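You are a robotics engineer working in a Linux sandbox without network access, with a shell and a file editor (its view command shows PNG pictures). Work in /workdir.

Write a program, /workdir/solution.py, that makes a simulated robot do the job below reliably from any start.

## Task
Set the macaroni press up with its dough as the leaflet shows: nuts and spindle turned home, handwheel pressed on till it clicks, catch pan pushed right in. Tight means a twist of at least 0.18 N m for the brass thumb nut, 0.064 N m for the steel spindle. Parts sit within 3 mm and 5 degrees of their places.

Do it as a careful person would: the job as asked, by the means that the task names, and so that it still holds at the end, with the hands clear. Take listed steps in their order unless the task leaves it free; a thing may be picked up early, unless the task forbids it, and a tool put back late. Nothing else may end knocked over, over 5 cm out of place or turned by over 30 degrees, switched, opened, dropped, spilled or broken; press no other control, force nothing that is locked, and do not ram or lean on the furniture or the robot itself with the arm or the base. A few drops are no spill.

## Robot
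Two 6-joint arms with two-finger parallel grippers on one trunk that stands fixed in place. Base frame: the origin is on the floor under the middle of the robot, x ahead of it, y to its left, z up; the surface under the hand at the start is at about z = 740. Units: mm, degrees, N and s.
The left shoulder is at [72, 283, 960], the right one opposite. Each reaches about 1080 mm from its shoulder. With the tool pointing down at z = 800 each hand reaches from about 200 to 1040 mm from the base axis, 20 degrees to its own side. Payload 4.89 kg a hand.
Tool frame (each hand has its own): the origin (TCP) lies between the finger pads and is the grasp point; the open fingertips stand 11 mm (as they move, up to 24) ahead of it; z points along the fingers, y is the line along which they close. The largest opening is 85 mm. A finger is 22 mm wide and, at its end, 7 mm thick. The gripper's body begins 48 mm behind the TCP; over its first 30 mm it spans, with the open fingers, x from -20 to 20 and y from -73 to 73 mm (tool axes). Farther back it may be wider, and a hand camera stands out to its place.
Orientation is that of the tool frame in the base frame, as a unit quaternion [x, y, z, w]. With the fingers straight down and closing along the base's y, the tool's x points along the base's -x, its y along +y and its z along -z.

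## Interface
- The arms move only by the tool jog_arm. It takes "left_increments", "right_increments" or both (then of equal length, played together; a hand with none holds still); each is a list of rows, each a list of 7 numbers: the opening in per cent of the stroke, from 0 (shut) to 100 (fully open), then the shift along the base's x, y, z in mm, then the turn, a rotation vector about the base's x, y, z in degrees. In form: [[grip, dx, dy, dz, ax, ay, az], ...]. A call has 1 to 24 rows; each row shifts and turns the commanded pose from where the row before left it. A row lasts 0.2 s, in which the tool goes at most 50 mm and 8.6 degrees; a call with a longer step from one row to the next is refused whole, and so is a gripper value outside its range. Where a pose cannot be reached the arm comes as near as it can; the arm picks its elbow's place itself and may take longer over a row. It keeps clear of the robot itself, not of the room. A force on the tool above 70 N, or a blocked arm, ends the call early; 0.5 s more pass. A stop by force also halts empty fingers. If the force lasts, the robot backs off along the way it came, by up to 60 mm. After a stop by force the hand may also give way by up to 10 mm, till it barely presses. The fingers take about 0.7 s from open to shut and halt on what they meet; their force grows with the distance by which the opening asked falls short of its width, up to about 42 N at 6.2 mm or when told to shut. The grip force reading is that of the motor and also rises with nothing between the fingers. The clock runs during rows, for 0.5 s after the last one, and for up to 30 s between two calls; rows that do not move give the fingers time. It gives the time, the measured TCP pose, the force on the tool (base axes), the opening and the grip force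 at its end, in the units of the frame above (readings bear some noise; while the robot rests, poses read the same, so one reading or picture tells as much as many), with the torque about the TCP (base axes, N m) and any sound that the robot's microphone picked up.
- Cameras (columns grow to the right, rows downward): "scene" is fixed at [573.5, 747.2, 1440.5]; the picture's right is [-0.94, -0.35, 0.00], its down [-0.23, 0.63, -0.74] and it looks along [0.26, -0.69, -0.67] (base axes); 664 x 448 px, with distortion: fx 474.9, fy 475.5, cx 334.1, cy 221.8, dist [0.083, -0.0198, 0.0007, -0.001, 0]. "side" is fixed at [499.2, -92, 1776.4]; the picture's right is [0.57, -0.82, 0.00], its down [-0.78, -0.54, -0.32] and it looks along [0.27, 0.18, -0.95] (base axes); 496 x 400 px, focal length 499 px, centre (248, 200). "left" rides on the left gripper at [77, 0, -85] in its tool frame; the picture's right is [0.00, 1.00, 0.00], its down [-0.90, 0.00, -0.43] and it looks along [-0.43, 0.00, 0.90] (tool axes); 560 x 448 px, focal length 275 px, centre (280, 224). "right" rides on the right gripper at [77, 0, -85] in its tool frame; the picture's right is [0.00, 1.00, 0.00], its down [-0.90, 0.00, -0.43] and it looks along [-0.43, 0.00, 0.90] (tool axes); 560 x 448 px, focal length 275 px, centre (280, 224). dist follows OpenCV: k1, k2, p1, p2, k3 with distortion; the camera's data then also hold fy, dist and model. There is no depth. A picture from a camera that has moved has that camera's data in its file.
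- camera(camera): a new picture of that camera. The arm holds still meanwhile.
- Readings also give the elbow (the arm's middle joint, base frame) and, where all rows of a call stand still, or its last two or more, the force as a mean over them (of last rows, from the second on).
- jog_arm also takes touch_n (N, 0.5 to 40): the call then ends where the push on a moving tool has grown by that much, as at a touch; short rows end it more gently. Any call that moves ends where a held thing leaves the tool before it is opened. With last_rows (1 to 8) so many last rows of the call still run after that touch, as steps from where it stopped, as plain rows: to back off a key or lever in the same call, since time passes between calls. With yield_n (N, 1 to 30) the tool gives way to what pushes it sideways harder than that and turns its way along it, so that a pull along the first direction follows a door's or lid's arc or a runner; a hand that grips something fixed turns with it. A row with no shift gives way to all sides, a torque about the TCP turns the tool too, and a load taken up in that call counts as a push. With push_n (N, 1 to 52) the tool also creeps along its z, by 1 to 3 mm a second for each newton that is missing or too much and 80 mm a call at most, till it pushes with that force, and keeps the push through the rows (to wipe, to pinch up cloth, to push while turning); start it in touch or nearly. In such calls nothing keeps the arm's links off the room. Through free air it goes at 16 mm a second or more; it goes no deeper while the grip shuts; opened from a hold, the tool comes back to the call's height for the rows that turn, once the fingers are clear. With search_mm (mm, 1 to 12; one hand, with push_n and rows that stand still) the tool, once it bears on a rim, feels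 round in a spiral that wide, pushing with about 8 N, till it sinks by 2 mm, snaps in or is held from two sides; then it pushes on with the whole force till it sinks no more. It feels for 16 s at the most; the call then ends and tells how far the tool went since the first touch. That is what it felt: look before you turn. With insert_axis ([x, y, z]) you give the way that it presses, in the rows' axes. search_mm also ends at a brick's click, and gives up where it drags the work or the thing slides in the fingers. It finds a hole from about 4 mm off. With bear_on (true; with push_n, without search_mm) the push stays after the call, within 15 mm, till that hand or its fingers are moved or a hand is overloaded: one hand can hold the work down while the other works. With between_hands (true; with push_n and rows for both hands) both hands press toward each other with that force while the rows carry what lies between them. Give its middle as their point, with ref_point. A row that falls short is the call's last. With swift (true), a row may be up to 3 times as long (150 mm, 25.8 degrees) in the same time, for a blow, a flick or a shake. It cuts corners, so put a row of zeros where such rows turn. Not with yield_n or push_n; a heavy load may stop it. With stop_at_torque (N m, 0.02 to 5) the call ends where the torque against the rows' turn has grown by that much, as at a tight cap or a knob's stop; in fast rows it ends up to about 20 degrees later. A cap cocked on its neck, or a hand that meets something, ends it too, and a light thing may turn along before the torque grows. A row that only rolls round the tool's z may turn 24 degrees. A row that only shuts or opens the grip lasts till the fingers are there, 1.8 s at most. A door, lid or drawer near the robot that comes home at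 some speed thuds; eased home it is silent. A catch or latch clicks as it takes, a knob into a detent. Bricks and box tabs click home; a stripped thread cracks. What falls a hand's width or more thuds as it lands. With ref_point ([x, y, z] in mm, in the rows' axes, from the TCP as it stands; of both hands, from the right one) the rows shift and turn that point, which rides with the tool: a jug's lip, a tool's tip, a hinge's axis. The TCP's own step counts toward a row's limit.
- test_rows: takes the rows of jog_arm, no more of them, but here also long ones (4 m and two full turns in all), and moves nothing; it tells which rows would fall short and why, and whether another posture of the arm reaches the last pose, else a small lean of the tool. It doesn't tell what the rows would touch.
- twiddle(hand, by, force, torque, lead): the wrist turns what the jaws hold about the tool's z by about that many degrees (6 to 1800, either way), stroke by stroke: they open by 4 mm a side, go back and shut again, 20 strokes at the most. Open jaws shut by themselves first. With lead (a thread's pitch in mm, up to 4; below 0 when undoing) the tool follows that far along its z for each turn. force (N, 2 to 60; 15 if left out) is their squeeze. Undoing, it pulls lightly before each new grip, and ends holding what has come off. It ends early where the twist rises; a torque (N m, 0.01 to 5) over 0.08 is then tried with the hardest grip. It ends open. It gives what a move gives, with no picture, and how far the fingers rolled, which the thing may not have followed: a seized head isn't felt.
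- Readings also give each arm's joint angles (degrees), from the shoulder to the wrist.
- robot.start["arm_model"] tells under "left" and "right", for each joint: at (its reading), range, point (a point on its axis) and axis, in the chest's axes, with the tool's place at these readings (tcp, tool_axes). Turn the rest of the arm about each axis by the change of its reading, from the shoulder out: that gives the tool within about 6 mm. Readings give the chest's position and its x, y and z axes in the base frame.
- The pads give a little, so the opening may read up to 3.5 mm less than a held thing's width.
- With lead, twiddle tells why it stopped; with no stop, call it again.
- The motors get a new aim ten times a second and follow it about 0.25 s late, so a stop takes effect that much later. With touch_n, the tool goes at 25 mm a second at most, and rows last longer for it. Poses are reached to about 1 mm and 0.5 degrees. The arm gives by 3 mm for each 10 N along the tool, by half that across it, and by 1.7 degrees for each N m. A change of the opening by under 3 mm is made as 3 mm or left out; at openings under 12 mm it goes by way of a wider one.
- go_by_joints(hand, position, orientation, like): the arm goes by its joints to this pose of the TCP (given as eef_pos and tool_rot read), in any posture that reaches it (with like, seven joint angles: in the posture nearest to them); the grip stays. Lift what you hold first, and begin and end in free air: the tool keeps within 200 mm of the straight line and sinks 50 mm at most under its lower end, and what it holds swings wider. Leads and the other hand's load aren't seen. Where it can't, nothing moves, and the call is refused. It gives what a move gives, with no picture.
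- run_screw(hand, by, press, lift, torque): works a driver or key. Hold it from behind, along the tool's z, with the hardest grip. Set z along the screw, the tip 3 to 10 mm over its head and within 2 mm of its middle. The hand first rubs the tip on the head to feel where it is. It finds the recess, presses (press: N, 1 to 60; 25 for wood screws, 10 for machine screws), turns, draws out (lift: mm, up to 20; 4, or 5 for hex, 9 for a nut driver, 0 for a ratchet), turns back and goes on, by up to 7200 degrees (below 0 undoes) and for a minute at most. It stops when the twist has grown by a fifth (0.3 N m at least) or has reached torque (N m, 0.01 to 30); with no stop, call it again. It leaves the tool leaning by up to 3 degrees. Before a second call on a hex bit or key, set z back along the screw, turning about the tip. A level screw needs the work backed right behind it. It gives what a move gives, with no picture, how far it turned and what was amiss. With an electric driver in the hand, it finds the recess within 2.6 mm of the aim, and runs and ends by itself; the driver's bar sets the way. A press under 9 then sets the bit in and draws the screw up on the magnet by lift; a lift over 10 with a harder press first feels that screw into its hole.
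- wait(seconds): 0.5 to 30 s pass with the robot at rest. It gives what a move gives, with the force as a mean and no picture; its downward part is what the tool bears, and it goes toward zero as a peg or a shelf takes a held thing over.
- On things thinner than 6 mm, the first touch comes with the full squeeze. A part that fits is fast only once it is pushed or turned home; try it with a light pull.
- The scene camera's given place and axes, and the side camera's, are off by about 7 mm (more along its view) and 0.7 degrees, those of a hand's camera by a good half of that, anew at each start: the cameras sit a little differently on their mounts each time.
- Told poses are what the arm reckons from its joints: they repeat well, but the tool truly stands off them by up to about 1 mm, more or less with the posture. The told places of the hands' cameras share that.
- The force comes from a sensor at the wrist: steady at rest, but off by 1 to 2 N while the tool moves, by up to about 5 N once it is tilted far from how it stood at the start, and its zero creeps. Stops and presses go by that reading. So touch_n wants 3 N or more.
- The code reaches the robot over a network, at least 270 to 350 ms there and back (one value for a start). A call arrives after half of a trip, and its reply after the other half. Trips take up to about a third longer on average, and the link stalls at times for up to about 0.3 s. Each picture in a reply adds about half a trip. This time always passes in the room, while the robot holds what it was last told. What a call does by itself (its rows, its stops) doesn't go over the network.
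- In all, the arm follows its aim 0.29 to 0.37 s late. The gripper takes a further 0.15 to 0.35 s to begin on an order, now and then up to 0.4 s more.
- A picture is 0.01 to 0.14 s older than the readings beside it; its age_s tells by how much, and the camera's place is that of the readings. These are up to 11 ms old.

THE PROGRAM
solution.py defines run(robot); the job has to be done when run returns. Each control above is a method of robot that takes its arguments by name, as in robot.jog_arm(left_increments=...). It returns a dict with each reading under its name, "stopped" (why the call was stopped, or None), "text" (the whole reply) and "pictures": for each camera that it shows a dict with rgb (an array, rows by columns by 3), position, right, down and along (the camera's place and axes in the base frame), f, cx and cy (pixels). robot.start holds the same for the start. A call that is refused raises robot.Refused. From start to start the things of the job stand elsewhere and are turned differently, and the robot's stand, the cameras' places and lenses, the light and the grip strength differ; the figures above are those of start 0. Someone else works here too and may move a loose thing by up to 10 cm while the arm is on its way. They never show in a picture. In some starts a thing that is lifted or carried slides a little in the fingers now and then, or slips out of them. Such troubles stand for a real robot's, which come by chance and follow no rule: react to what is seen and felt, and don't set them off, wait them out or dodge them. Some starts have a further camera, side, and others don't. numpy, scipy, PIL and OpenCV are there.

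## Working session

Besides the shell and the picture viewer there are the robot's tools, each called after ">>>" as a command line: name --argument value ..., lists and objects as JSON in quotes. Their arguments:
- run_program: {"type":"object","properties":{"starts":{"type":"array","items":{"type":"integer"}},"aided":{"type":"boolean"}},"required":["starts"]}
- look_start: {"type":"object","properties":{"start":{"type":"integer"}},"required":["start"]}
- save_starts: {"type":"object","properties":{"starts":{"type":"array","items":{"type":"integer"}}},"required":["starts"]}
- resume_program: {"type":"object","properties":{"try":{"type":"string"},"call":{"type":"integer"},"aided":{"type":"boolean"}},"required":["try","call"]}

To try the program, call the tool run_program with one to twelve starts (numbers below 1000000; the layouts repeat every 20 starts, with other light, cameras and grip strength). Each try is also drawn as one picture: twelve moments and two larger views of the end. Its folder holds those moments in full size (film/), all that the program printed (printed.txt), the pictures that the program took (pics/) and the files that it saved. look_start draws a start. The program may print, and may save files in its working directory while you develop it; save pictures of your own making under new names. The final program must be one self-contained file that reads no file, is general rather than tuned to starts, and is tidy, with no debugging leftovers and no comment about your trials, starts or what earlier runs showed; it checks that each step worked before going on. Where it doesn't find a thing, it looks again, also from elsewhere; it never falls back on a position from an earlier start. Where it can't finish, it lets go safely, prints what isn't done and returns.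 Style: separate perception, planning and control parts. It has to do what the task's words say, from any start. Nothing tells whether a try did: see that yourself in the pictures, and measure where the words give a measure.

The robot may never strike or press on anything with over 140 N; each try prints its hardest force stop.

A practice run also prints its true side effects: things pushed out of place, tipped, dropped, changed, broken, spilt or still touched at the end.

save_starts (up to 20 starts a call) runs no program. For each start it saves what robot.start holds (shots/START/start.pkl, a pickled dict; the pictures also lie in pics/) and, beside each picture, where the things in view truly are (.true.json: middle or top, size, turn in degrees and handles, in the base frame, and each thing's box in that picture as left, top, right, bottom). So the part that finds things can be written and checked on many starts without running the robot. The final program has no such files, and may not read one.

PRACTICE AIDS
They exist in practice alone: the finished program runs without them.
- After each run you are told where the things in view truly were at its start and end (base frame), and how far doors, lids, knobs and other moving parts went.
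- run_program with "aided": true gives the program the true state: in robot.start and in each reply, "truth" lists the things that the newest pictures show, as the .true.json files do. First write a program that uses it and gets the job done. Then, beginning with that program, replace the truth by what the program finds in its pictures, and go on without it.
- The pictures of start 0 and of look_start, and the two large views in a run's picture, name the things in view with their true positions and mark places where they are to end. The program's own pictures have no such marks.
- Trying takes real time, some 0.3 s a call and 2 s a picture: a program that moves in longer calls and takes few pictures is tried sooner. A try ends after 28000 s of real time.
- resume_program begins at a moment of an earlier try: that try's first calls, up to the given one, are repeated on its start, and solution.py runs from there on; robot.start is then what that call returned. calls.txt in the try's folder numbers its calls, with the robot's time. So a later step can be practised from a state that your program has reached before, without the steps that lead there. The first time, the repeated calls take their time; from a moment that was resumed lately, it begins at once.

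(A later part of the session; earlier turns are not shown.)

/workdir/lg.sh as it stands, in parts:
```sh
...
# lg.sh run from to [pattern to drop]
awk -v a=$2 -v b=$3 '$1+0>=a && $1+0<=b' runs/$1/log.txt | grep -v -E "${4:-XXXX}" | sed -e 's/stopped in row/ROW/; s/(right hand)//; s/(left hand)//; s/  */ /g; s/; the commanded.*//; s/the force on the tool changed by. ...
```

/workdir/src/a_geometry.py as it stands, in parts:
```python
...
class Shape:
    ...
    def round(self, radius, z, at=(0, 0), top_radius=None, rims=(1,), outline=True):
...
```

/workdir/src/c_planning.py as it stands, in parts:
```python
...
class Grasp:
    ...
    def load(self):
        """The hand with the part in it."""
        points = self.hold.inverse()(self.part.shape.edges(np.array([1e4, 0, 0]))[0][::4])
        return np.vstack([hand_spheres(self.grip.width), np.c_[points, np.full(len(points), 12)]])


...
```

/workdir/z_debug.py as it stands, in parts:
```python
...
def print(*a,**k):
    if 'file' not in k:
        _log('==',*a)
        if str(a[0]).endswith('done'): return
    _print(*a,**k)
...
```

View /workdir/v/a.png

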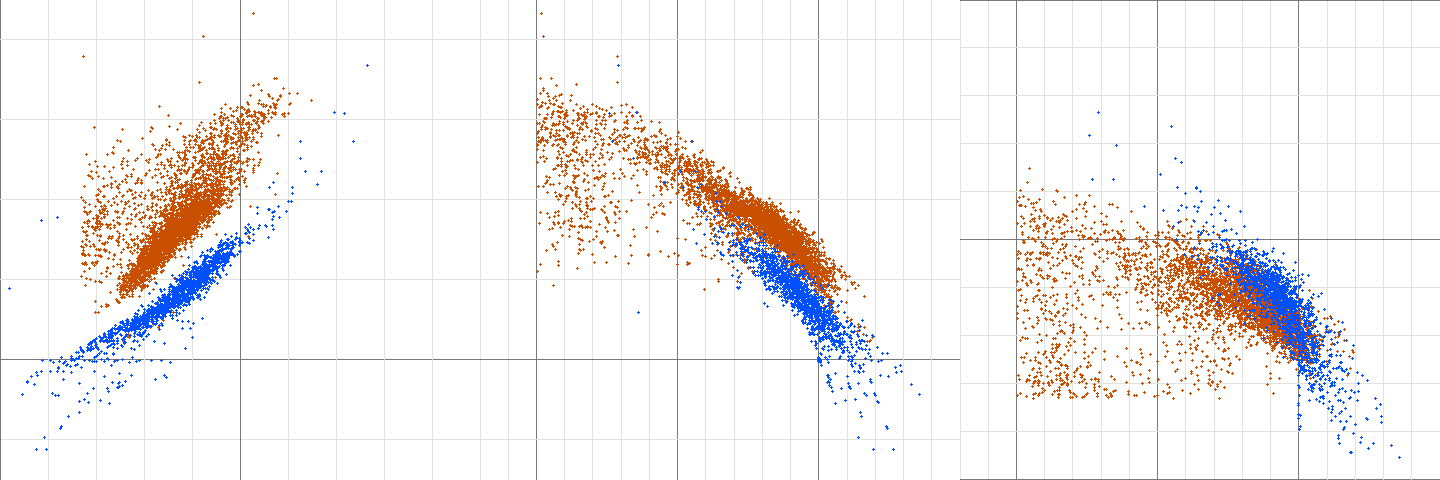

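```bash
cd /workdir && cat > t97.py <<'E'
import pickle,numpy as np
O=pickle.load(open('tones.pkl','rb'))
for k in (0.4,0.45,0.5,0.55,0.6):
    h=lambda t:t[:,1]-k*t[:,2]
    d=np.array([np.percentile(h(x[3]),80) for x in O['dough']]); w=np.array([np.percentile(h(x[3]),5) for x in O['wood'] if len(x[3])>10]); lo=np.array([np.percentile(h(x[3]),20) for x in O['dough']])
    print(k,'dough p80',np.percentile(d,[50,95,100]).round(3),'p20',np.percentile(lo,[0,5]).round(3),'wood p5',np.percentile(w,[0,5,50]).round(3))
g=np.array([np.percentile(x[3][:,0],70) for x in O['barrel']]); print('barrel green p70',np.sort(g)[-12:].round(2))
for x in O['die']:
    t=x[3]; ok=((t[:,2]>0.68)&(t[:,0]<0.4)&(t[:,1]>-0.15)).mean()
    if ok<0.6: print('die',x[:2],round(x[2]),ok.round(2),np.median(t,0).round(2))
E
python t97.py; grep -n -B42 -A12 "barrel: it does not go in" runs/038_start316/log.txt | sed -e 's/stopped in row/ROW/; s/  */ /g' | cut -c1-190
```

```text
0.4 dough p80 [-0.058 -0.046  0.092] p20 [-0.154 -0.109] wood p5 [-0.081 -0.028 -0.007]
0.45 dough p80 [-0.076 -0.062  0.09 ] p20 [-0.171 -0.121] wood p5 [-0.099 -0.043 -0.022]
0.5 dough p80 [-0.095 -0.074  0.088] p20 [-0.187 -0.134] wood p5 [-0.116 -0.058 -0.038]
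0.55 dough p80 [-0.113 -0.084  0.086] p20 [-0.203 -0.148] wood p5 [-0.132 -0.074 -0.055]
0.6 dough p80 [-0.13  -0.092  0.084] p20 [-0.22  -0.166] wood p5 [-0.149 -0.091 -0.075]
barrel green p70 [-0.65 -0.64 -0.64 -0.62 -0.61 -0.61 -0.58 -0.56 -0.55 -0.49 -0.46 -0.45]
die ('030_start185', 13) 18 0.5 [0.08 0.06 0.52]
die ('032_start203', 14) 18 0.38 [-0.    0.09  0.67]
die ('032_start207', 14) 16 0.25 [0.09 0.07 0.56]
die ('033_start223', 13) 24 0.5 [-0.07  0.12  0.92]
die ('033_start227', 14) 0 0.0 [ 0.16 -0.04  0.29]
die ('037_start305', 13) 0 0.5 [-0.    0.09  0.7 ]
94- 144.7 jog l n2 p[685.5 257.8 818. ] roll-3 w80.3/80 ff0.0 F[-0.2 0. -0.4] Mz0.01 
95- 147.0 jog l n1 p[685.6 257.8 818. ] roll-3 w59.1/0 ff53.3 F[ 0.3 0.3 -0.4] Mz0.01 
96- 149.2 jog l n6 p[685.2 257.7 842.2] roll-3 w58.8/0 ff52.4 F[ 0.2 -0.4 -3.3] Mz0.01 
97- 149.2 plan_seating 0.04 [ 0. 0. 70.] y135 t0.0
98- 153.9 jog l n18 p[ 550.9 80.2 1016.8] roll-13 w58.8/0 ff51.9 F[-0.4 0.3 -2.8] Mz0.02 
99- 153.9 look #23 l [0.3 0.1 0.1]
100- 153.9 held barrel 0.33 [0. 0. 0. 0. 0. 0.] at [550.6 80.5 985. ] t0 []
101- 153.9 stand [550.7 80.2 739.6] y171 t0.0 moved 0.4 [] 0.72
102- 158.2 jog l n11 p[551.2 80.3 900.3] roll-13 w58.8/0 ff51.9 F[-0.1 0.2 -2.9] Mz0.0 
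103- 158.2 look #24 l [ 0.2 -0.2 -0. ]
104- 158.2 held barrel 0.30 [0. 0. 0. 0. 0. 0.] at [550.8 80.3 868.4] t0 []
105- 158.2 stand [550.1 79.8 739.2] y171 t0.0 moved 0.7 [] 0.76
106- 160.8 jog l n3 p[550.6 79.9 900.1] roll-13 w58.8/0 ff51.7 F[0.8 1.1 1.2] Mz0.03 
107- 162.2 jog l n12 {'touch_n': 5.0} p[550.3 80. 900. ] roll-13 w58.8/0 ff52.0 F[ 0.1 0.3 -2.6] Mz0.01 ROW 3 (left hand): the force on the tool changed by as much as was asked; the commande
108- 179.7 jog l n3 {'push_n': 10, 'search_mm': 4, 'insert_axis': [0, 0, -1]} p[550.2 80.2 899. ] roll-14 w58.8/0 ff52.0 F[-1.5 0.1 4. ] Mz0.01 
109- 179.7 lowered barrel [-0.5 0.5 20.4] []
110- 179.7 plan_seating 0.04 [ 0. 0. 70.] y135 t0.0
111- 183.0 jog l n11 p[ 550.6 80.1 1012.9] roll-13 w58.8/0 ff52.0 F[ 0. 0.3 -3.4] Mz0.0 
112- 183.0 look #25 l [ 0.4 -0. -0.2]
113- 183.0 held barrel 0.34 [0. 0. 0. 0. 0. 0.] at [550.3 80.2 980.7] t0 []
114- 183.0 stand [550.8 80.1 739.5] y171 t0.0 moved 0.8 [] 0.72
115- 187.2 jog l n11 p[551.9 79.8 900.5] roll-13 w58.8/0 ff51.8 F[-0.2 0.1 -2.7] Mz0.02 
116- 187.2 look #26 l [ 0.2 -0.2 0. ]
117- 187.2 held barrel 0.30 [0. 0. 0. 0. 0. 0.] at [551.3 79.8 868.6] t0 []
118- 187.2 stand [550.3 80. 739.1] y171 t0.0 moved 0.6 [] 0.76
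119- 189.7 jog l n3 p[550.3 80.2 899.1] roll-13 w58.8/0 ff51.7 F[ 0. 0.6 -1.9] Mz0.01 
120- 191.1 jog l n11 {'touch_n': 5.0} p[550.2 80.2 899.1] roll-13 w58.8/0 ff51.9 F[ 0.7 0.6 -2.8] Mz0.01 ROW 3 (left hand): the force on the tool changed by as much as was asked; the command
121- 208.6 jog l n3 {'push_n': 10, 'search_mm': 4, 'insert_axis': [0, 0, -1]} p[550.1 80. 898.2] roll-12 w58.8/0 ff52.2 F[-3.1 1. 6.3] Mz0.01 
122- 208.6 lowered barrel [-0.7 0.1 19.6] []
123- 208.6 plan_seating 0.04 [ 0. 0. 70.] y135 t0.0
124- 211.9 jog l n11 p[ 551.1 80.9 1012.4] roll-14 w58.8/0 ff51.7 F[ 0. 0. -3.2] Mz-0.01 
125- 211.9 look #27 l [ 0.5 -0.2 -0.1]
126- 211.9 held barrel 0.32 [0. 0. 0. 0. 0. 0.] at [550.9 80.8 980.4] t0 []
127- 211.9 stand [550.7 80.1 739.5] y171 t0.0 moved 0.5 [] 0.71
128- 216.2 jog l n11 p[551.4 80.1 901.2] roll-13 w58.8/0 ff51.5 F[-0.2 0.3 -3. ] Mz0.02 
129- 216.2 look #28 l [ 0.6 -0.1 0.1]
130- 216.2 held barrel 0.39 [ 1.39 -0.07 4.57 0.07 -0.27 -0. ] at [549.9 80.2 864.8] t0 []
131- 216.2 stand [550.4 80.1 739.2] y171 t0.0 moved 0.3 [] 0.77
132- 218.8 jog l n3 p[550.8 79.3 898.9] roll-13 w58.8/0 ff51.9 F[ 0.5 -0.1 -2.1] Mz0.01 
133- 220.3 jog l n11 {'touch_n': 5.0} p[550.8 79.3 898.9] roll-13 w58.8/0 ff51.8 F[ 0.6 0. -2. ] Mz0.02 ROW 3 (left hand): the force on the tool changed by as much as was asked; the commande
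134- 237.8 jog l n3 {'push_n': 10, 'search_mm': 4, 'insert_axis': [0, 0, -1]} p[549.7 78.8 897.5] roll-14 w58.8/0 ff51.8 F[-0.8 1.3 6.6] Mz-0.01 
135- 237.8 lowered barrel [-1.3 -1.2 18.8] []
136: 237.8 == barrel: it does not go in
137- 239.1 jog l n2 p[549.8 78.9 897.5] roll-14 w58.8/0 ff52.6 F[-0.7 -0.4 5.4] Mz0.0 
138- 242.8 jog l n14 {'touch_n': 5.0} p[549.4 79.7 935.2] roll-14 w58.8/0 ff51.6 F[-0.1 0.3 -3.3] Mz-0.01 
139- 244.2 jog l n2 p[549.4 79.7 935.1] roll-14 w58.8/0 ff51.5 F[ 0. 0.4 -3.2] Mz0.0 
140- 244.2 plan_put_down 0.69 [540. 527.6 739. ] y0 t0.0
141- 248.4 jog l n27 p[543. 430.7 954.6] roll-16 w4.4/0 ff1.7 F[-0.4 0. -0.4] Mz0.0 ROW 15 (left hand): the held thing left the tool; the commanded pose is now the measured one thud
142- 248.4 == barrel: ROW 15 (left hand): the held thing left the tool; the commanded pose is now the measured one
143- 249.7 jog l n2 p[543. 430.6 954.7] roll-16 w0.0/0 ff43.8 F[-0.3 0.2 -0.3] Mz-0.01 
144- 251.2 jog l n1 p[543.1 430.6 954.7] roll-16 w12.0/12 ff0.1 F[-0.2 -0.1 -0.1] Mz0.0 
145- 254.3 jog l n11 {'touch_n': 6} p[542.8 430.2 984.4] roll-16 w12.0/12 ff0.1 F[ 0. 0.4 -0.7] Mz0.0 
146- 255.7 jog l n2 p[542.9 430.2 984.4] roll-16 w12.0/12 ff0.1 F[-0.1 0.4 -0.3] Mz0.0 
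147- 260.0 jog l n17 p[550.7 80.7 929.4] roll-55 w85.2/85 ff0.1 F[0.2 0.2 0.2] Mz0.02 
148- 260.0 look #29 l [ 0.2 -0.1 0.3]
```

```bash
cd /workdir && ls && wc -l src/* && cat src/b_perception.py
```

```text
__pycache__
build.sh
cal.pkl
cal4_left.npy
cal4_right.npy
calib_off.py
close.pkl
collect.py
common.py
dev.py
ds.py
e1.py
e2.py
e3.py
e4.py
e5.py
e6.py
e7.py
e80.py
e81.py
e82.py
e90.py
e91.py
ed.py
explore1.py
explore2.py
explore3.py
explore4.py
explore5.py
explore6.py
explore7.py
explore8.py
lay.py
lg.sh
lib0.py
mk_close.py
pics
poses.pkl
poses2.pkl
rp.py
runs
shots
solution.py
src
src_v1
src_v2
src_v3
src_v4
src_v5
src_v6
src_v7
src_v8
start0
t1.py
t10.py
t11.py
t12.py
t13.py
t2.py
t20.py
t21.py
t22.py
t23.py
t24.py
t25.py
t26.py
t27.py
t28.py
t3.py
t30.py
t31.py
t32.py
t4.py
t40.py
t41.py
t42.py
t43.py
t44.py
t5.py
t50.py
t51.py
t52.py
t53.py
t54.py
t55.py
t56.py
t57.py
t58.py
t59.py
t6.py
t60.py
t61.py
t62.py
t7.py
t70.py
t71.py
t72.py
t73.py
t74.py
t75.py
t76.py
t77.py
t78.py
t8.py
t80.py
t81.py
t82.py
t83.py
t84.py
t85.py
t86.py
t87.py
t88.py
t9.py
t90.py
t91.py
t92.py
t93.py
t94.py
t95.py
t96.py
t97.py
tones.pkl
tools.py
true0.pkl
true1.pkl
v
x_c.py
x_dough.py
x_dough2.py
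x_drop.py
x_drop2.py
x_fall.py
x_slip.py
x_step.py
z_debug.py
  456 src/a_geometry.py
  445 src/b_perception.py
  422 src/c_planning.py
  705 src/d_control.py
 2028 total


# ======================================================================================
# Perception
# ======================================================================================

SEEN = 0.42  # the score from which a sighting is believed
SURE = 0.56  # and from which a close one needs no second look
GUESSED = 1.0  # the score of a place where a part was let go or lost: it is looked for there first
NOMINAL_MOUNT = Pose([77.1, 0.0, -85.15], turn([0, -25.52, 0]) @ turn([0, 0, 90]))

# Ranges of log(green), log(red / green) and log(green / blue), each less that of the table.
COLOURS = dict(
    table=((-0.9, 0.2), (-0.06, 0.09), (-0.1, 0.12)),
    wood=((-0.9, 0.15), (0.09, 0.35), (0.2, 0.6)),
    plain=((-0.9, 0.5), (-0.1, 0.2), (-0.2, 0.25)),
    white=((-0.2, 0.5), (-0.12, 0.05), (-0.2, 0.02)),
    dough=((-0.35, 0.3), (-0.06, 0.115), (0.13, 0.6)),
    shaded_dough=((-1.1, 0.3), (0, 0.3), (0.25, 0.7)),
    brass=((-1.6, 0.4), (-0.15, 0.8), (0.68, 3)),
    red=((-3, 0), (0.5, 2), (-0.2, 0.55)),
    black=((-3, -0.7), (-0.2, 0.3), (-0.3, 0.2)),
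    shade=((-4, -0.55), (-0.1, 0.5), (-0.2, 0.7)),
    mirror=((-1.1, 0.6), (-0.12, 0.4), (-0.2, 0.55)),
    steel=((-1.1, -0.12), (-0.1, 0.3), (-0.15, 0.24)))


class Camera:
    """A hand camera: where it sits on the tool, as far as that is known."""

    def __init__(self):
        self.mount = NOMINAL_MOUNT


def told_tool_pose(picture):
    axes = np.column_stack([picture["right"], picture["down"], picture["along"]])
    return Pose(picture["position"], Rotation.from_matrix(axes).as_matrix()) @ NOMINAL_MOUNT.inverse()


class View:
    """A picture with the tool pose that it was taken from."""

    def __init__(self, picture, camera, width):
        self.camera = camera
        self.tool = told_tool_pose(picture)
        self.f, self.centre = picture["f"], np.array([picture["cx"], picture["cy"]]) - 0.5
        self.rgb = picture["rgb"]
        self.image = cv2.GaussianBlur(self.rgb.astype(np.float32), (0, 0), 0.6)
        self.free = self._unhidden_by_hand(width)
        self._colours = {}

    @property
    def eye(self):
        return self.tool @ self.camera.mount

    def _unhidden_by_hand(self, width):
        hand = np.zeros(self.rgb.shape[:2], np.uint8)
        for corners in finger_hulls(width):
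            ahead = self.camera.mount.inverse()(corners)
            pixels = ahead[:, :2] / np.maximum(ahead[:, 2:], 5) * self.f + self.centre
            cv2.fillConvexPoly(hand, cv2.convexHull(pixels.astype(np.int32)), 1)
        hand[-55:] = hand[0] = hand[:, 0] = hand[:, -1] = 1
        return cv2.dilate(hand, np.ones((9, 9), np.uint8)) == 0

    @cached_property
    def _tones(self):
        red, green, blue = np.log(self.image + 8).transpose(2, 0, 1)
        tones = np.stack([green, red - green, green - blue], -1)
        pale = self.free & (green > 4.35) & (red > blue) & (tones[..., 1] < 0.22) & (tones[..., 2] < 0.33)
        return tones - np.median(tones[pale if pale.any() else self.free], axis=0)

    def colour(self, name):
        """How well each pixel has a colour, from 0 to 1."""
        if name == "ribs":
            return self.ribs
        if name not in self._colours:
            low, high = np.array(COLOURS[name]).T
            inside = np.minimum(self._tones - low, high - self._tones) / [0.12, 0.04, 0.04]
            self._colours[name] = np.clip(0.5 + inside, 0, 1).prod(2).astype(np.float32)
        return self._colours[name]

    def _slopes(self, blur):
        du, dv = (cv2.Sobel(self.image, cv2.CV_32F, *order, scale=1 / 8) for order in ((1, 0), (0, 1)))
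        return [cv2.GaussianBlur(square.sum(2), (0, 0), blur) for square in (du * du, dv * dv, du * dv)]

    @cached_property
    def grain(self):
        """Cosine and sine of twice the direction across the nearby edge, fading where there is none."""
        uu, vv, uv = self._slopes(1.3)
        return np.stack([uu - vv, 2 * uv], -1) / (uu + vv + 40)[..., None]

    @cached_property
    def ribs(self):
        """How far edges of more than one direction crowd round each pixel, from 0 to 1."""
        uu, vv, uv = self._slopes(1.8)
        return np.clip(np.sqrt(0.51 * (uu + vv) - np.hypot((uu - vv) / 2, uv)) / 4 - 0.75, 0, 1)

    def overlook(self, points):
        """Takes nothing within the outline of some points for ribs."""
        ahead = points[self.eye.inverse()(points)[:, 2] > 20]
        if len(ahead):
            cv2.fillConvexPoly(self.ribs, cv2.convexHull(self.project(ahead).astype(np.int32)), 0)

    def hint(self, name):
        """Where a thing of this colour may be: the colour close by and an edge not far off."""
        edge = cv2.dilate((np.linalg.norm(self.grain, axis=2) > 0.5) * self.free.view(np.uint8), np.ones((61, 61)))
        return cv2.dilate(self.colour(name) * self.free, np.ones((9, 9))) * edge

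    def project(self, points):
        ahead = self.eye.inverse()(points)
        return ahead[..., :2] / np.maximum(ahead[..., 2:], 1) * self.f + self.centre

    def shows(self, pixels):
        size = np.array(self.free.shape[::-1])
        index = np.clip(np.rint(pixels), 0, size - 1).astype(int)
        return self.free[index[..., 1], index[..., 0]]

    def sample(self, pixels, image=None):
        """Interpolated values at a two-dimensional array of pixels."""
        return np.concatenate([cv2.remap(self.image if image is None else image, rows.astype(np.float32), None,
                                         cv2.INTER_LINEAR, borderMode=cv2.BORDER_REPLICATE)
                               for rows in np.array_split(pixels, 1 + len(pixels) // 30000)])

    def uncovered(self, points, covers):
        """Which points none of the placed shapes hides."""
        hidden = [shape.hides(at.inverse()(points), at.inverse()(self.eye.p), margin=1.0) for shape, at in covers]
        return ~np.any(hidden, axis=0)


def expected_edges(view, shape, pose, covers=()):
    """Edge points of a placed shape that a view should show, their pixels and the edges' normals there."""
    points, tangents = shape.edges(pose.inverse()(view.eye.p))
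    points, tangents = pose(points), tangents @ pose.R.T
    pixels = view.project(points)
    seen = (view.shows(pixels) | (shape is PADS)) & view.uncovered(points, covers)
    along = unit(view.project(points + 0.5 * tangents) - pixels)
    return points[seen], pixels[seen], np.c_[-along[:, 1], along[:, 0]][seen]


def nearest_edges(view, pixels, normals, reach):
    """Looks along each normal for the picture's edge; gives its offset in pixels and how clear it is."""
    if not len(pixels):
        return np.zeros(0), np.zeros(0)
    steps = np.arange(-np.ceil(reach) - 2, np.ceil(reach) + 2.1, 0.5)
    line = pixels[:, None] + steps[None, :, None] * normals[:, None]
    aside = np.c_[normals[:, 1], -normals[:, 0]][:, None]
    profile = sum(view.sample(line + shift * aside) for shift in (-1, 0, 1)) / 3
    slope = np.linalg.norm(profile[:, 2:] - profile[:, :-2], axis=2)
    before, here, after, steps = slope[:, :-2], slope[:, 1:-1], slope[:, 2:], steps[2:-2]
    merit = np.sqrt(here) * np.exp(-(steps / reach) ** 2) * (here >= before) * (here > after)
    rows, best = np.arange(len(pixels)), merit.argmax(1)
    before, here, after = before[rows, best], here[rows, best], after[rows, best]
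    offset = steps[best] + 0.25 * (before - after) / np.minimum(before - 2 * here + after, -1e-6)
    clear = np.where(merit[rows, best] > 0, here ** 2 / (here ** 2 + 8.0 ** 2), 0)
    return np.where(clear > 0, offset, 0), clear


def edge_equations(view, shape, pose, reach, covers=()):
    """One row an edge point: how it moves with the pose (6), with the mount (6), its offset and its clarity."""
    points, pixels, normals = expected_edges(view, shape, pose, covers)
    eye = view.eye
    ahead = eye.inverse()(points)
    pull = np.c_[normals, -(normals * ahead[:, :2]).sum(1) / ahead[:, 2]] * view.f / ahead[:, 2:] @ eye.R.T
    by_pose = np.c_[pull, np.cross(points - pose.p, pull)] * (shape is not PADS)
    by_mount = -np.c_[pull @ view.tool.R, np.cross(points - eye.p, pull) @ view.tool.R]
    return np.column_stack([by_pose, by_mount, *nearest_edges(view, pixels, normals, reach)])


def robust_step(equations, reach, strayed, slack):
    """Least-squares step that ignores stray edges and is drawn back to the first guess."""
    jacobian, offset, clear = equations[:, :len(slack)], equations[:, -2], equations[:, -1]
    stiffness, step = 1 / slack ** 2, np.zeros(len(slack))
    for scale in (0.6 * reach, 0.4 * reach, 0.3 * reach):
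        weight = clear / (1 + ((offset - jacobian @ step) / scale) ** 2) / max(1, reach / 2) ** 2
        step = np.linalg.solve(jacobian.T * weight @ jacobian + np.diag(stiffness),
                               jacobian.T @ (weight * offset) - stiffness * strayed)
    return step


def six(shift, degrees):
    return np.r_[np.broadcast_to(shift, 3), np.radians(np.broadcast_to(degrees, 3))]


def gap(start, end):
    return six(end.p - start.p, turn_between(start.R, end.R))


def stepped(pose, step):
    return Pose(pose.p + step[:3], turn(np.degrees(step[3:])) @ pose.R)


def fit(views, shape, guess, slack, reaches=(6, 4, 3, 2, 2, 1.5, 1.5), covers=()):
    """Moves a shape until its edges lie on those of the pictures; gives the pose and the share of edges found."""
    pose, support = guess, 0.0
    for reach in reaches:
        equations = np.vstack([edge_equations(view, shape, pose, reach, covers) for view in views])
        if len(equations) < 8:
            return guess, 0.0
        support = np.mean(equations[:, -1] * np.exp(-equations[:, -2] ** 2 / 2))
        pose = stepped(pose, robust_step(equations, reach, gap(guess, pose), slack))
    return pose, support


def best_fit(views, shape, guesses, *terms):
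    return max((fit(views, shape, guess, *terms) for guess in guesses), key=lambda fitted: fitted[1])


def calibrate(camera, views, guess):
    """Fits the camera's mount and the stand's pose to views of the stand taken with open fingers."""
    pose, slack = guess, np.r_[six([10, 10, 0.3], [0.02, 0.02, 5]), six(2, 0.15)]
    for i, reach in enumerate((12, 10, 8, 6, 4, 3, 2, 4, 3, 2, 1.5, 1.5)):
        equations = [edge_equations(view, STAND.shape, pose, reach) for view in views]
        if i > 6:
            equations += [edge_equations(view, PADS, view.tool, reach) for view in views]
        step = robust_step(np.vstack(equations), reach,
                           np.r_[gap(guess, pose), gap(NOMINAL_MOUNT, camera.mount)], slack)
        pose, camera.mount = stepped(pose, step[:6]), stepped(camera.mount, step[6:])
    return fit(views, STAND.shape, pose, slack[:6], (1.5,))


def track_stand(views, earlier, covers):
    """The stand's pose near an earlier one and its support; it is taken to have slid only if that fits far better."""
    guess, reaches = Pose([*earlier.p[:2], TABLE], turn(UP * earlier.yaw)), (5, 3, 2, 1.5, 1.5)
    unmoved = fit(views, STAND.shape, guess, six([2, 2, 0.5], [0.02, 0.02, 1]), reaches, covers)
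    others = [guess @ Pose(by, turn(UP * yaw)) for by in np.r_[ring(4, 0, 6), ring(9, 0, 10)] for yaw in (-3, 3)]
    slid = best_fit(views, STAND.shape, others, six([4, 4, 0.5], [0.02, 0.02, 3]), reaches, covers)
    return slid if slid[1] > unmoved[1] + 0.1 else unmoved


@dataclass(eq=False)
class Sighting:
    part: Part
    pose: Pose
    score: float

    @property
    def middle(self):
        return self.pose([0, 0, self.part.height / 2])

    @property
    def in_holder(self):
        return self.part is SPINDLE and self.pose.tilt < 10 and abs(self.pose.p[2] - BOARD) < 6

    def near(self, other, reach=22):
        return np.linalg.norm(self.middle - other.middle) < reach


def seen_mean(views, points, value):
    """Mean of value(view, pixels) over the points of each row and the views that show them."""
    total = count = 0
    for view in views:
        pixels = view.project(points)
        seen = view.shows(pixels)
        total, count = total + (value(view, pixels) * seen).sum(1), count + seen.sum(1)
    return total / np.maximum(count, 0.8 * points.shape[1])


def has_colour(views, points, name):
    return seen_mean(views, points, lambda view, pixels: view.sample(pixels, view.colour(name)))


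def colour_match(views, part, origins, R):
    matches = [has_colour(views, origins[:, None] + points @ R.T, name) for name, points in part.patches_in(R)]
    return np.min(matches, axis=0)


def edge_match(views, part, origins, R, count):
    """Rough agreement of the part's upper edges with the pictures, for many places at once."""
    points, tangents = part.shape.edges(R[2] * 1e4 + 1)
    chosen = np.linspace(0, len(points) - 1, count).astype(int)
    points, tangents = origins[:, None] + points[chosen] @ R.T, tangents[chosen] @ R.T

    def agreement(view, pixels):
        du, dv = unit(view.project(points + tangents) - pixels).transpose(2, 0, 1)
        grain = view.sample(pixels, view.grain)
        return grain[..., 0] * (dv * dv - du * du) - grain[..., 1] * 2 * du * dv

    return seen_mean(views, points, agreement)


def likely_poses(views, part, cells, rests, count):
    """The best poses of a part that rests with its most telling patch over one of the cells."""
    @cache
    def hinted(name, height):
        above = cells[:, None] + UP * height
        return cells[np.max([view.sample(view.project(above), view.hint(name))[:, 0] for view in views], 0) > 0.5]

    found, on_holder = [], [(R, 24) for R in rests if part is SPINDLE and abs(R[2, 2]) < 0.15]
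    for R, raised in [(R, 0) for R in rests] + on_holder:
        name, patch = part.patches_in(R)[0]
        anchor = R @ patch.mean(0)
        lift = 0 if part is LEAFLET else raised - part.shape.lowest(R)
        origins = hinted(name, round(lift + anchor[2])) + [-anchor[0], -anchor[1], lift]
        if not len(origins):
            continue
        colour = np.sqrt(colour_match(views, part, origins, R))
        best = np.flatnonzero(colour > 0.55)
        for samples, keep in ((11, 400), (40, 40)):
            score = colour[best] * edge_match(views, part, origins[best], R, samples) if len(best) else np.zeros(0)
            best, score = best[np.argsort(-score)[:keep]], np.sort(score)[::-1]
        found += [Sighting(part, Pose(origin, R), value) for origin, value in zip(origins[best], score)]
    kept = []
    for sighting in sorted(found, key=lambda s: -s.score):
        rivals = [other for other in kept if other.near(sighting, 20)]
        if len(rivals) < 3 and not any(np.allclose(other.pose.R, sighting.pose.R) for other in rivals):
            kept.append(sighting)
            if len(kept) == count:
                break
    return [sighting.pose for sighting in kept]


def rhythm(view, pose):
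    """Share of the changes in brightness along a spindle's shank that keep time with its thread."""
    heights = np.arange(3, 59, 0.8)
    lines = pose(lattice([-3, 0, 3], [-3, 0, 3], heights)).reshape(9, -1, 3)
    changes = np.diff(view.sample(view.project(lines)).mean(2))
    waves = np.exp(2j * np.pi * np.outer(heights[1:], [0.96, 1, 1.04]) / SPINDLE_THREAD.pitch)
    return 2 * (np.abs(changes @ waves) ** 2).sum(0).max() / ((changes ** 2 + 1).sum() * changes.shape[1])


def refine(views, part, guess, slack, reaches=(5, 4, 3, 2, 2, 1.5, 1.5)):
    pose, support = fit(views, part.shape, guess, slack, reaches)
    if part.patches_in(pose.R) is RIBS:
        support *= min(1, 0.5 + 1.5 * max(rhythm(view, pose) for view in views))
    return Sighting(part, pose, support * np.sqrt(colour_match(views, part, pose.p[None], pose.R)[0]))


def search(views, part, cells, rests=None, count=6, earlier=()):
    """Sightings of a part over the cells or where it was seen earlier, one for each place, the best first."""
    slack = six([6, 6, 0.3], [0.02, 0.02, 5]) if part in (STAND, LEAFLET) else six(4, 8)
    guesses = likely_poses(views, part, cells, rests or part.rests, count) + [seen.pose for seen in earlier]
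    kept = []
    for sighting in sorted((refine(views, part, guess, slack) for guess in guesses), key=lambda s: -s.score):
        if not any(other.near(sighting, 20) for other in kept):
            kept.append(sighting)
    return kept


def levelled(R):
    """The nearest orientation with the axis straight up or down."""
    axis = R[:, 2] * np.sign(R[2, 2])
    return turn(unit(np.cross(axis, UP)) * np.degrees(np.arccos(min(axis[2], 1)))) @ R


def best_of(sightings):
    return max(sightings, key=lambda seen: seen.score, default=None)


def borne(seen):
    """A sighting, marked down as far as it floats over or sinks into what could bear the part."""
    levels = np.r_[LEVELS, [BOARD + 17, BOARD + 24] * (seen.part is SPINDLE)]
    astray = np.abs(levels - seen.pose.p[2] - seen.part.shape.lowest(seen.pose.R)).min()
    return Sighting(seen.part, seen.pose, seen.score * np.exp(-max(0, astray / 10 - 0.2) ** 2))


def examine(views, rough):
    """Settles from close views how a part rests: flat on the table or a board, or else leaning."""
    part, R = rough.part, rough.pose.R
    flat = turn(UP * np.degrees(np.arctan2(R[1, 2], R[0, 2]))) @ part.on_side if lying(R) else levelled(R)
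    top = np.r_[rough.pose([0, 0, 0.8 * part.height])[:2], 0]

    def resting(R, ground):
        return Pose(top - R[:, 2] * [1, 1, 0] * 0.8 * part.height + UP * (ground - part.shape.lowest(R)), R)

    level = best_of(refine(views, part, resting(flat, z), six([4, 4, 0.2], [0.01, 0.01, 8])) for z in (BOARD, TABLE))
    guesses = [rough.pose] + [resting(turn(axes[:, 1] * 11) @ flat, TABLE) for axes in turned(360, 90, flat)]
    leaning = best_of(borne(refine(views, part, guess, six(4, 8))) for guess in guesses)
    return leaning if leaning.score > level.score + 0.07 else level


def evidence(views, seen):
    """Edges found less edges missed: unlike the score, it favours a pose that explains more of the picture."""
    return (seen.score - 0.35) * sum(len(expected_edges(view, seen.part.shape, seen.pose)[0]) for view in views)


def recognise(views, part, areas, admits, earlier=None):
    """The best sighting of a part in close views, whichever way up, from the first area with a sure one on."""
    tilts = [list(rests) for _, rests in groupby([*part.rests, *part.fallen], lambda R: round(R[2, 2], 2))]
    found, best = [examine(views, earlier)] if earlier else [], None
    for cells in areas:
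        found += [examine(views, rough) for rests in tilts for rough in search(views, part, cells, rests, 4)[:1]
                  if rough.score > 0.8 * SEEN]
        best = max(filter(admits, found), default=None,
                   key=lambda seen: evidence(views, seen) * (1.1 if seen.pose.tilt < 60 else 1))
        if best and best.score > SURE:
            break
    return best


def held_pose(view, part, expected, pivot, squeeze):
    """A held part's pose in the tool frame, squeezed as it is: it may have slid between the pads or swung."""
    view = copy(view)
    view.tool = Pose(np.zeros(3), np.diag([1, squeeze, 1]))
    facing = part.shape.edges(expected.inverse()(view.eye.p))[0]
    if len(expected_edges(view, part.shape, expected)[0]) < 0.3 * len(facing):
        return expected, 0.0

    def after(moves, slack, reaches):
        guesses = [Pose(pivot + UP * slide, turn([0, swing, 0])) @ expected.shifted(-pivot) for slide, swing in moves]
        return best_fit([view], part.shape, guesses, slack, reaches)

    unmoved = expected, after([(0, 0)], six([0.4, 0.3, 0.4], 0.3), (2, 1.5, 1.5))[1]
    slid = after([(2, 0), (6, 0), (10, 0)], six([0.4, 0.3, 3], 0.3), (4, 3, 2, 1.5, 1.5))
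    swung = after([(0, 0), (5, 0), (0, -9), (0, 9)], six([2, 0.3, 3], [0.3, 4, 0.3]), (7, 5, 3, 2, 1.5, 1.5))
    return max(((0, unmoved), (0.1, slid), (0.22, swung)), key=lambda case: case[1][1] - case[0])[1]


def on_press(views, part, guesses, slack, covers):
    """The best sighting near one of the guesses of a part that the press may largely hide; None if there is none."""
    name, patch = part.patches[0]
    found = []
    for guess in guesses:
        pose, support = fit(views, part.shape, guess, slack, (4, 3, 2, 1.5, 1.5), covers)
        patches = [(view, pose(patch)[view.uncovered(pose(patch), covers)]) for view in views]
        colour = max((has_colour([view], points[None], name)[0] for view, points in patches if len(points)), default=0)
        found.append(Sighting(part, pose, support * (1 if part is BARREL else np.sqrt(colour))))
    return best_of(seen for seen in found if seen.score > SEEN)


def height_over_seat(view, seat, stand, covers):
    """How high a part stands over its seat; infinite if it is not in line with it."""
    home = stand @ seat.pose
    if seat.part is DOUGH:
        return 0 if has_colour([view], home(ring(10, DOUGH.height))[None], "shaded_dough")[0] > 0.6 else np.inf
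    guesses = [home @ Pose(UP * height, R) for height in np.arange(0, seat.mouth + 3, 4)
               for R in (SPINDLE.rests if seat.part is SPINDLE else UPRIGHT)]
    seen = on_press([view], seat.part, guesses, six([1, 1, 3], [3, 3, 6]), covers)
    if seen and np.linalg.norm((seen.pose.p - home.p)[:2]) < 4:
        return seen.pose.p[2] - home.p[2]
    return np.inf


def dough_offset(view, home):
    """How far, and to which side, the dough in the barrel stands off its place."""
    guesses = [home.shifted(by) for by in lattice([-2, 0, 2], [-2, 0, 2], [0])]
    pose = best_fit([view], Shape(1).circle(23.1, 52.6), guesses, six([2, 2, 0.3], 0.05), (2, 2, 1.5, 1.5))[0]
    return (pose.p - home.p) * [1, 1, 0]


def pan_between_rails(views, stand, covers):
    """The pan's pose in the stand's frame; None if it does not lie in its track."""
    guesses = [stand @ PAN_HOME.pose.shifted([0, -way, 0]) for way in range(0, 72, 6)]
    seen = on_press(views, PAN, guesses, six([2, 4, 1], [1, 1, 3]), covers)
    pose = seen and stand.inverse() @ seen.pose
    return pose if seen and abs(pose.p[0]) < 4 and abs(pose.yaw) < 7 and pose.tilt < 6 else None
```

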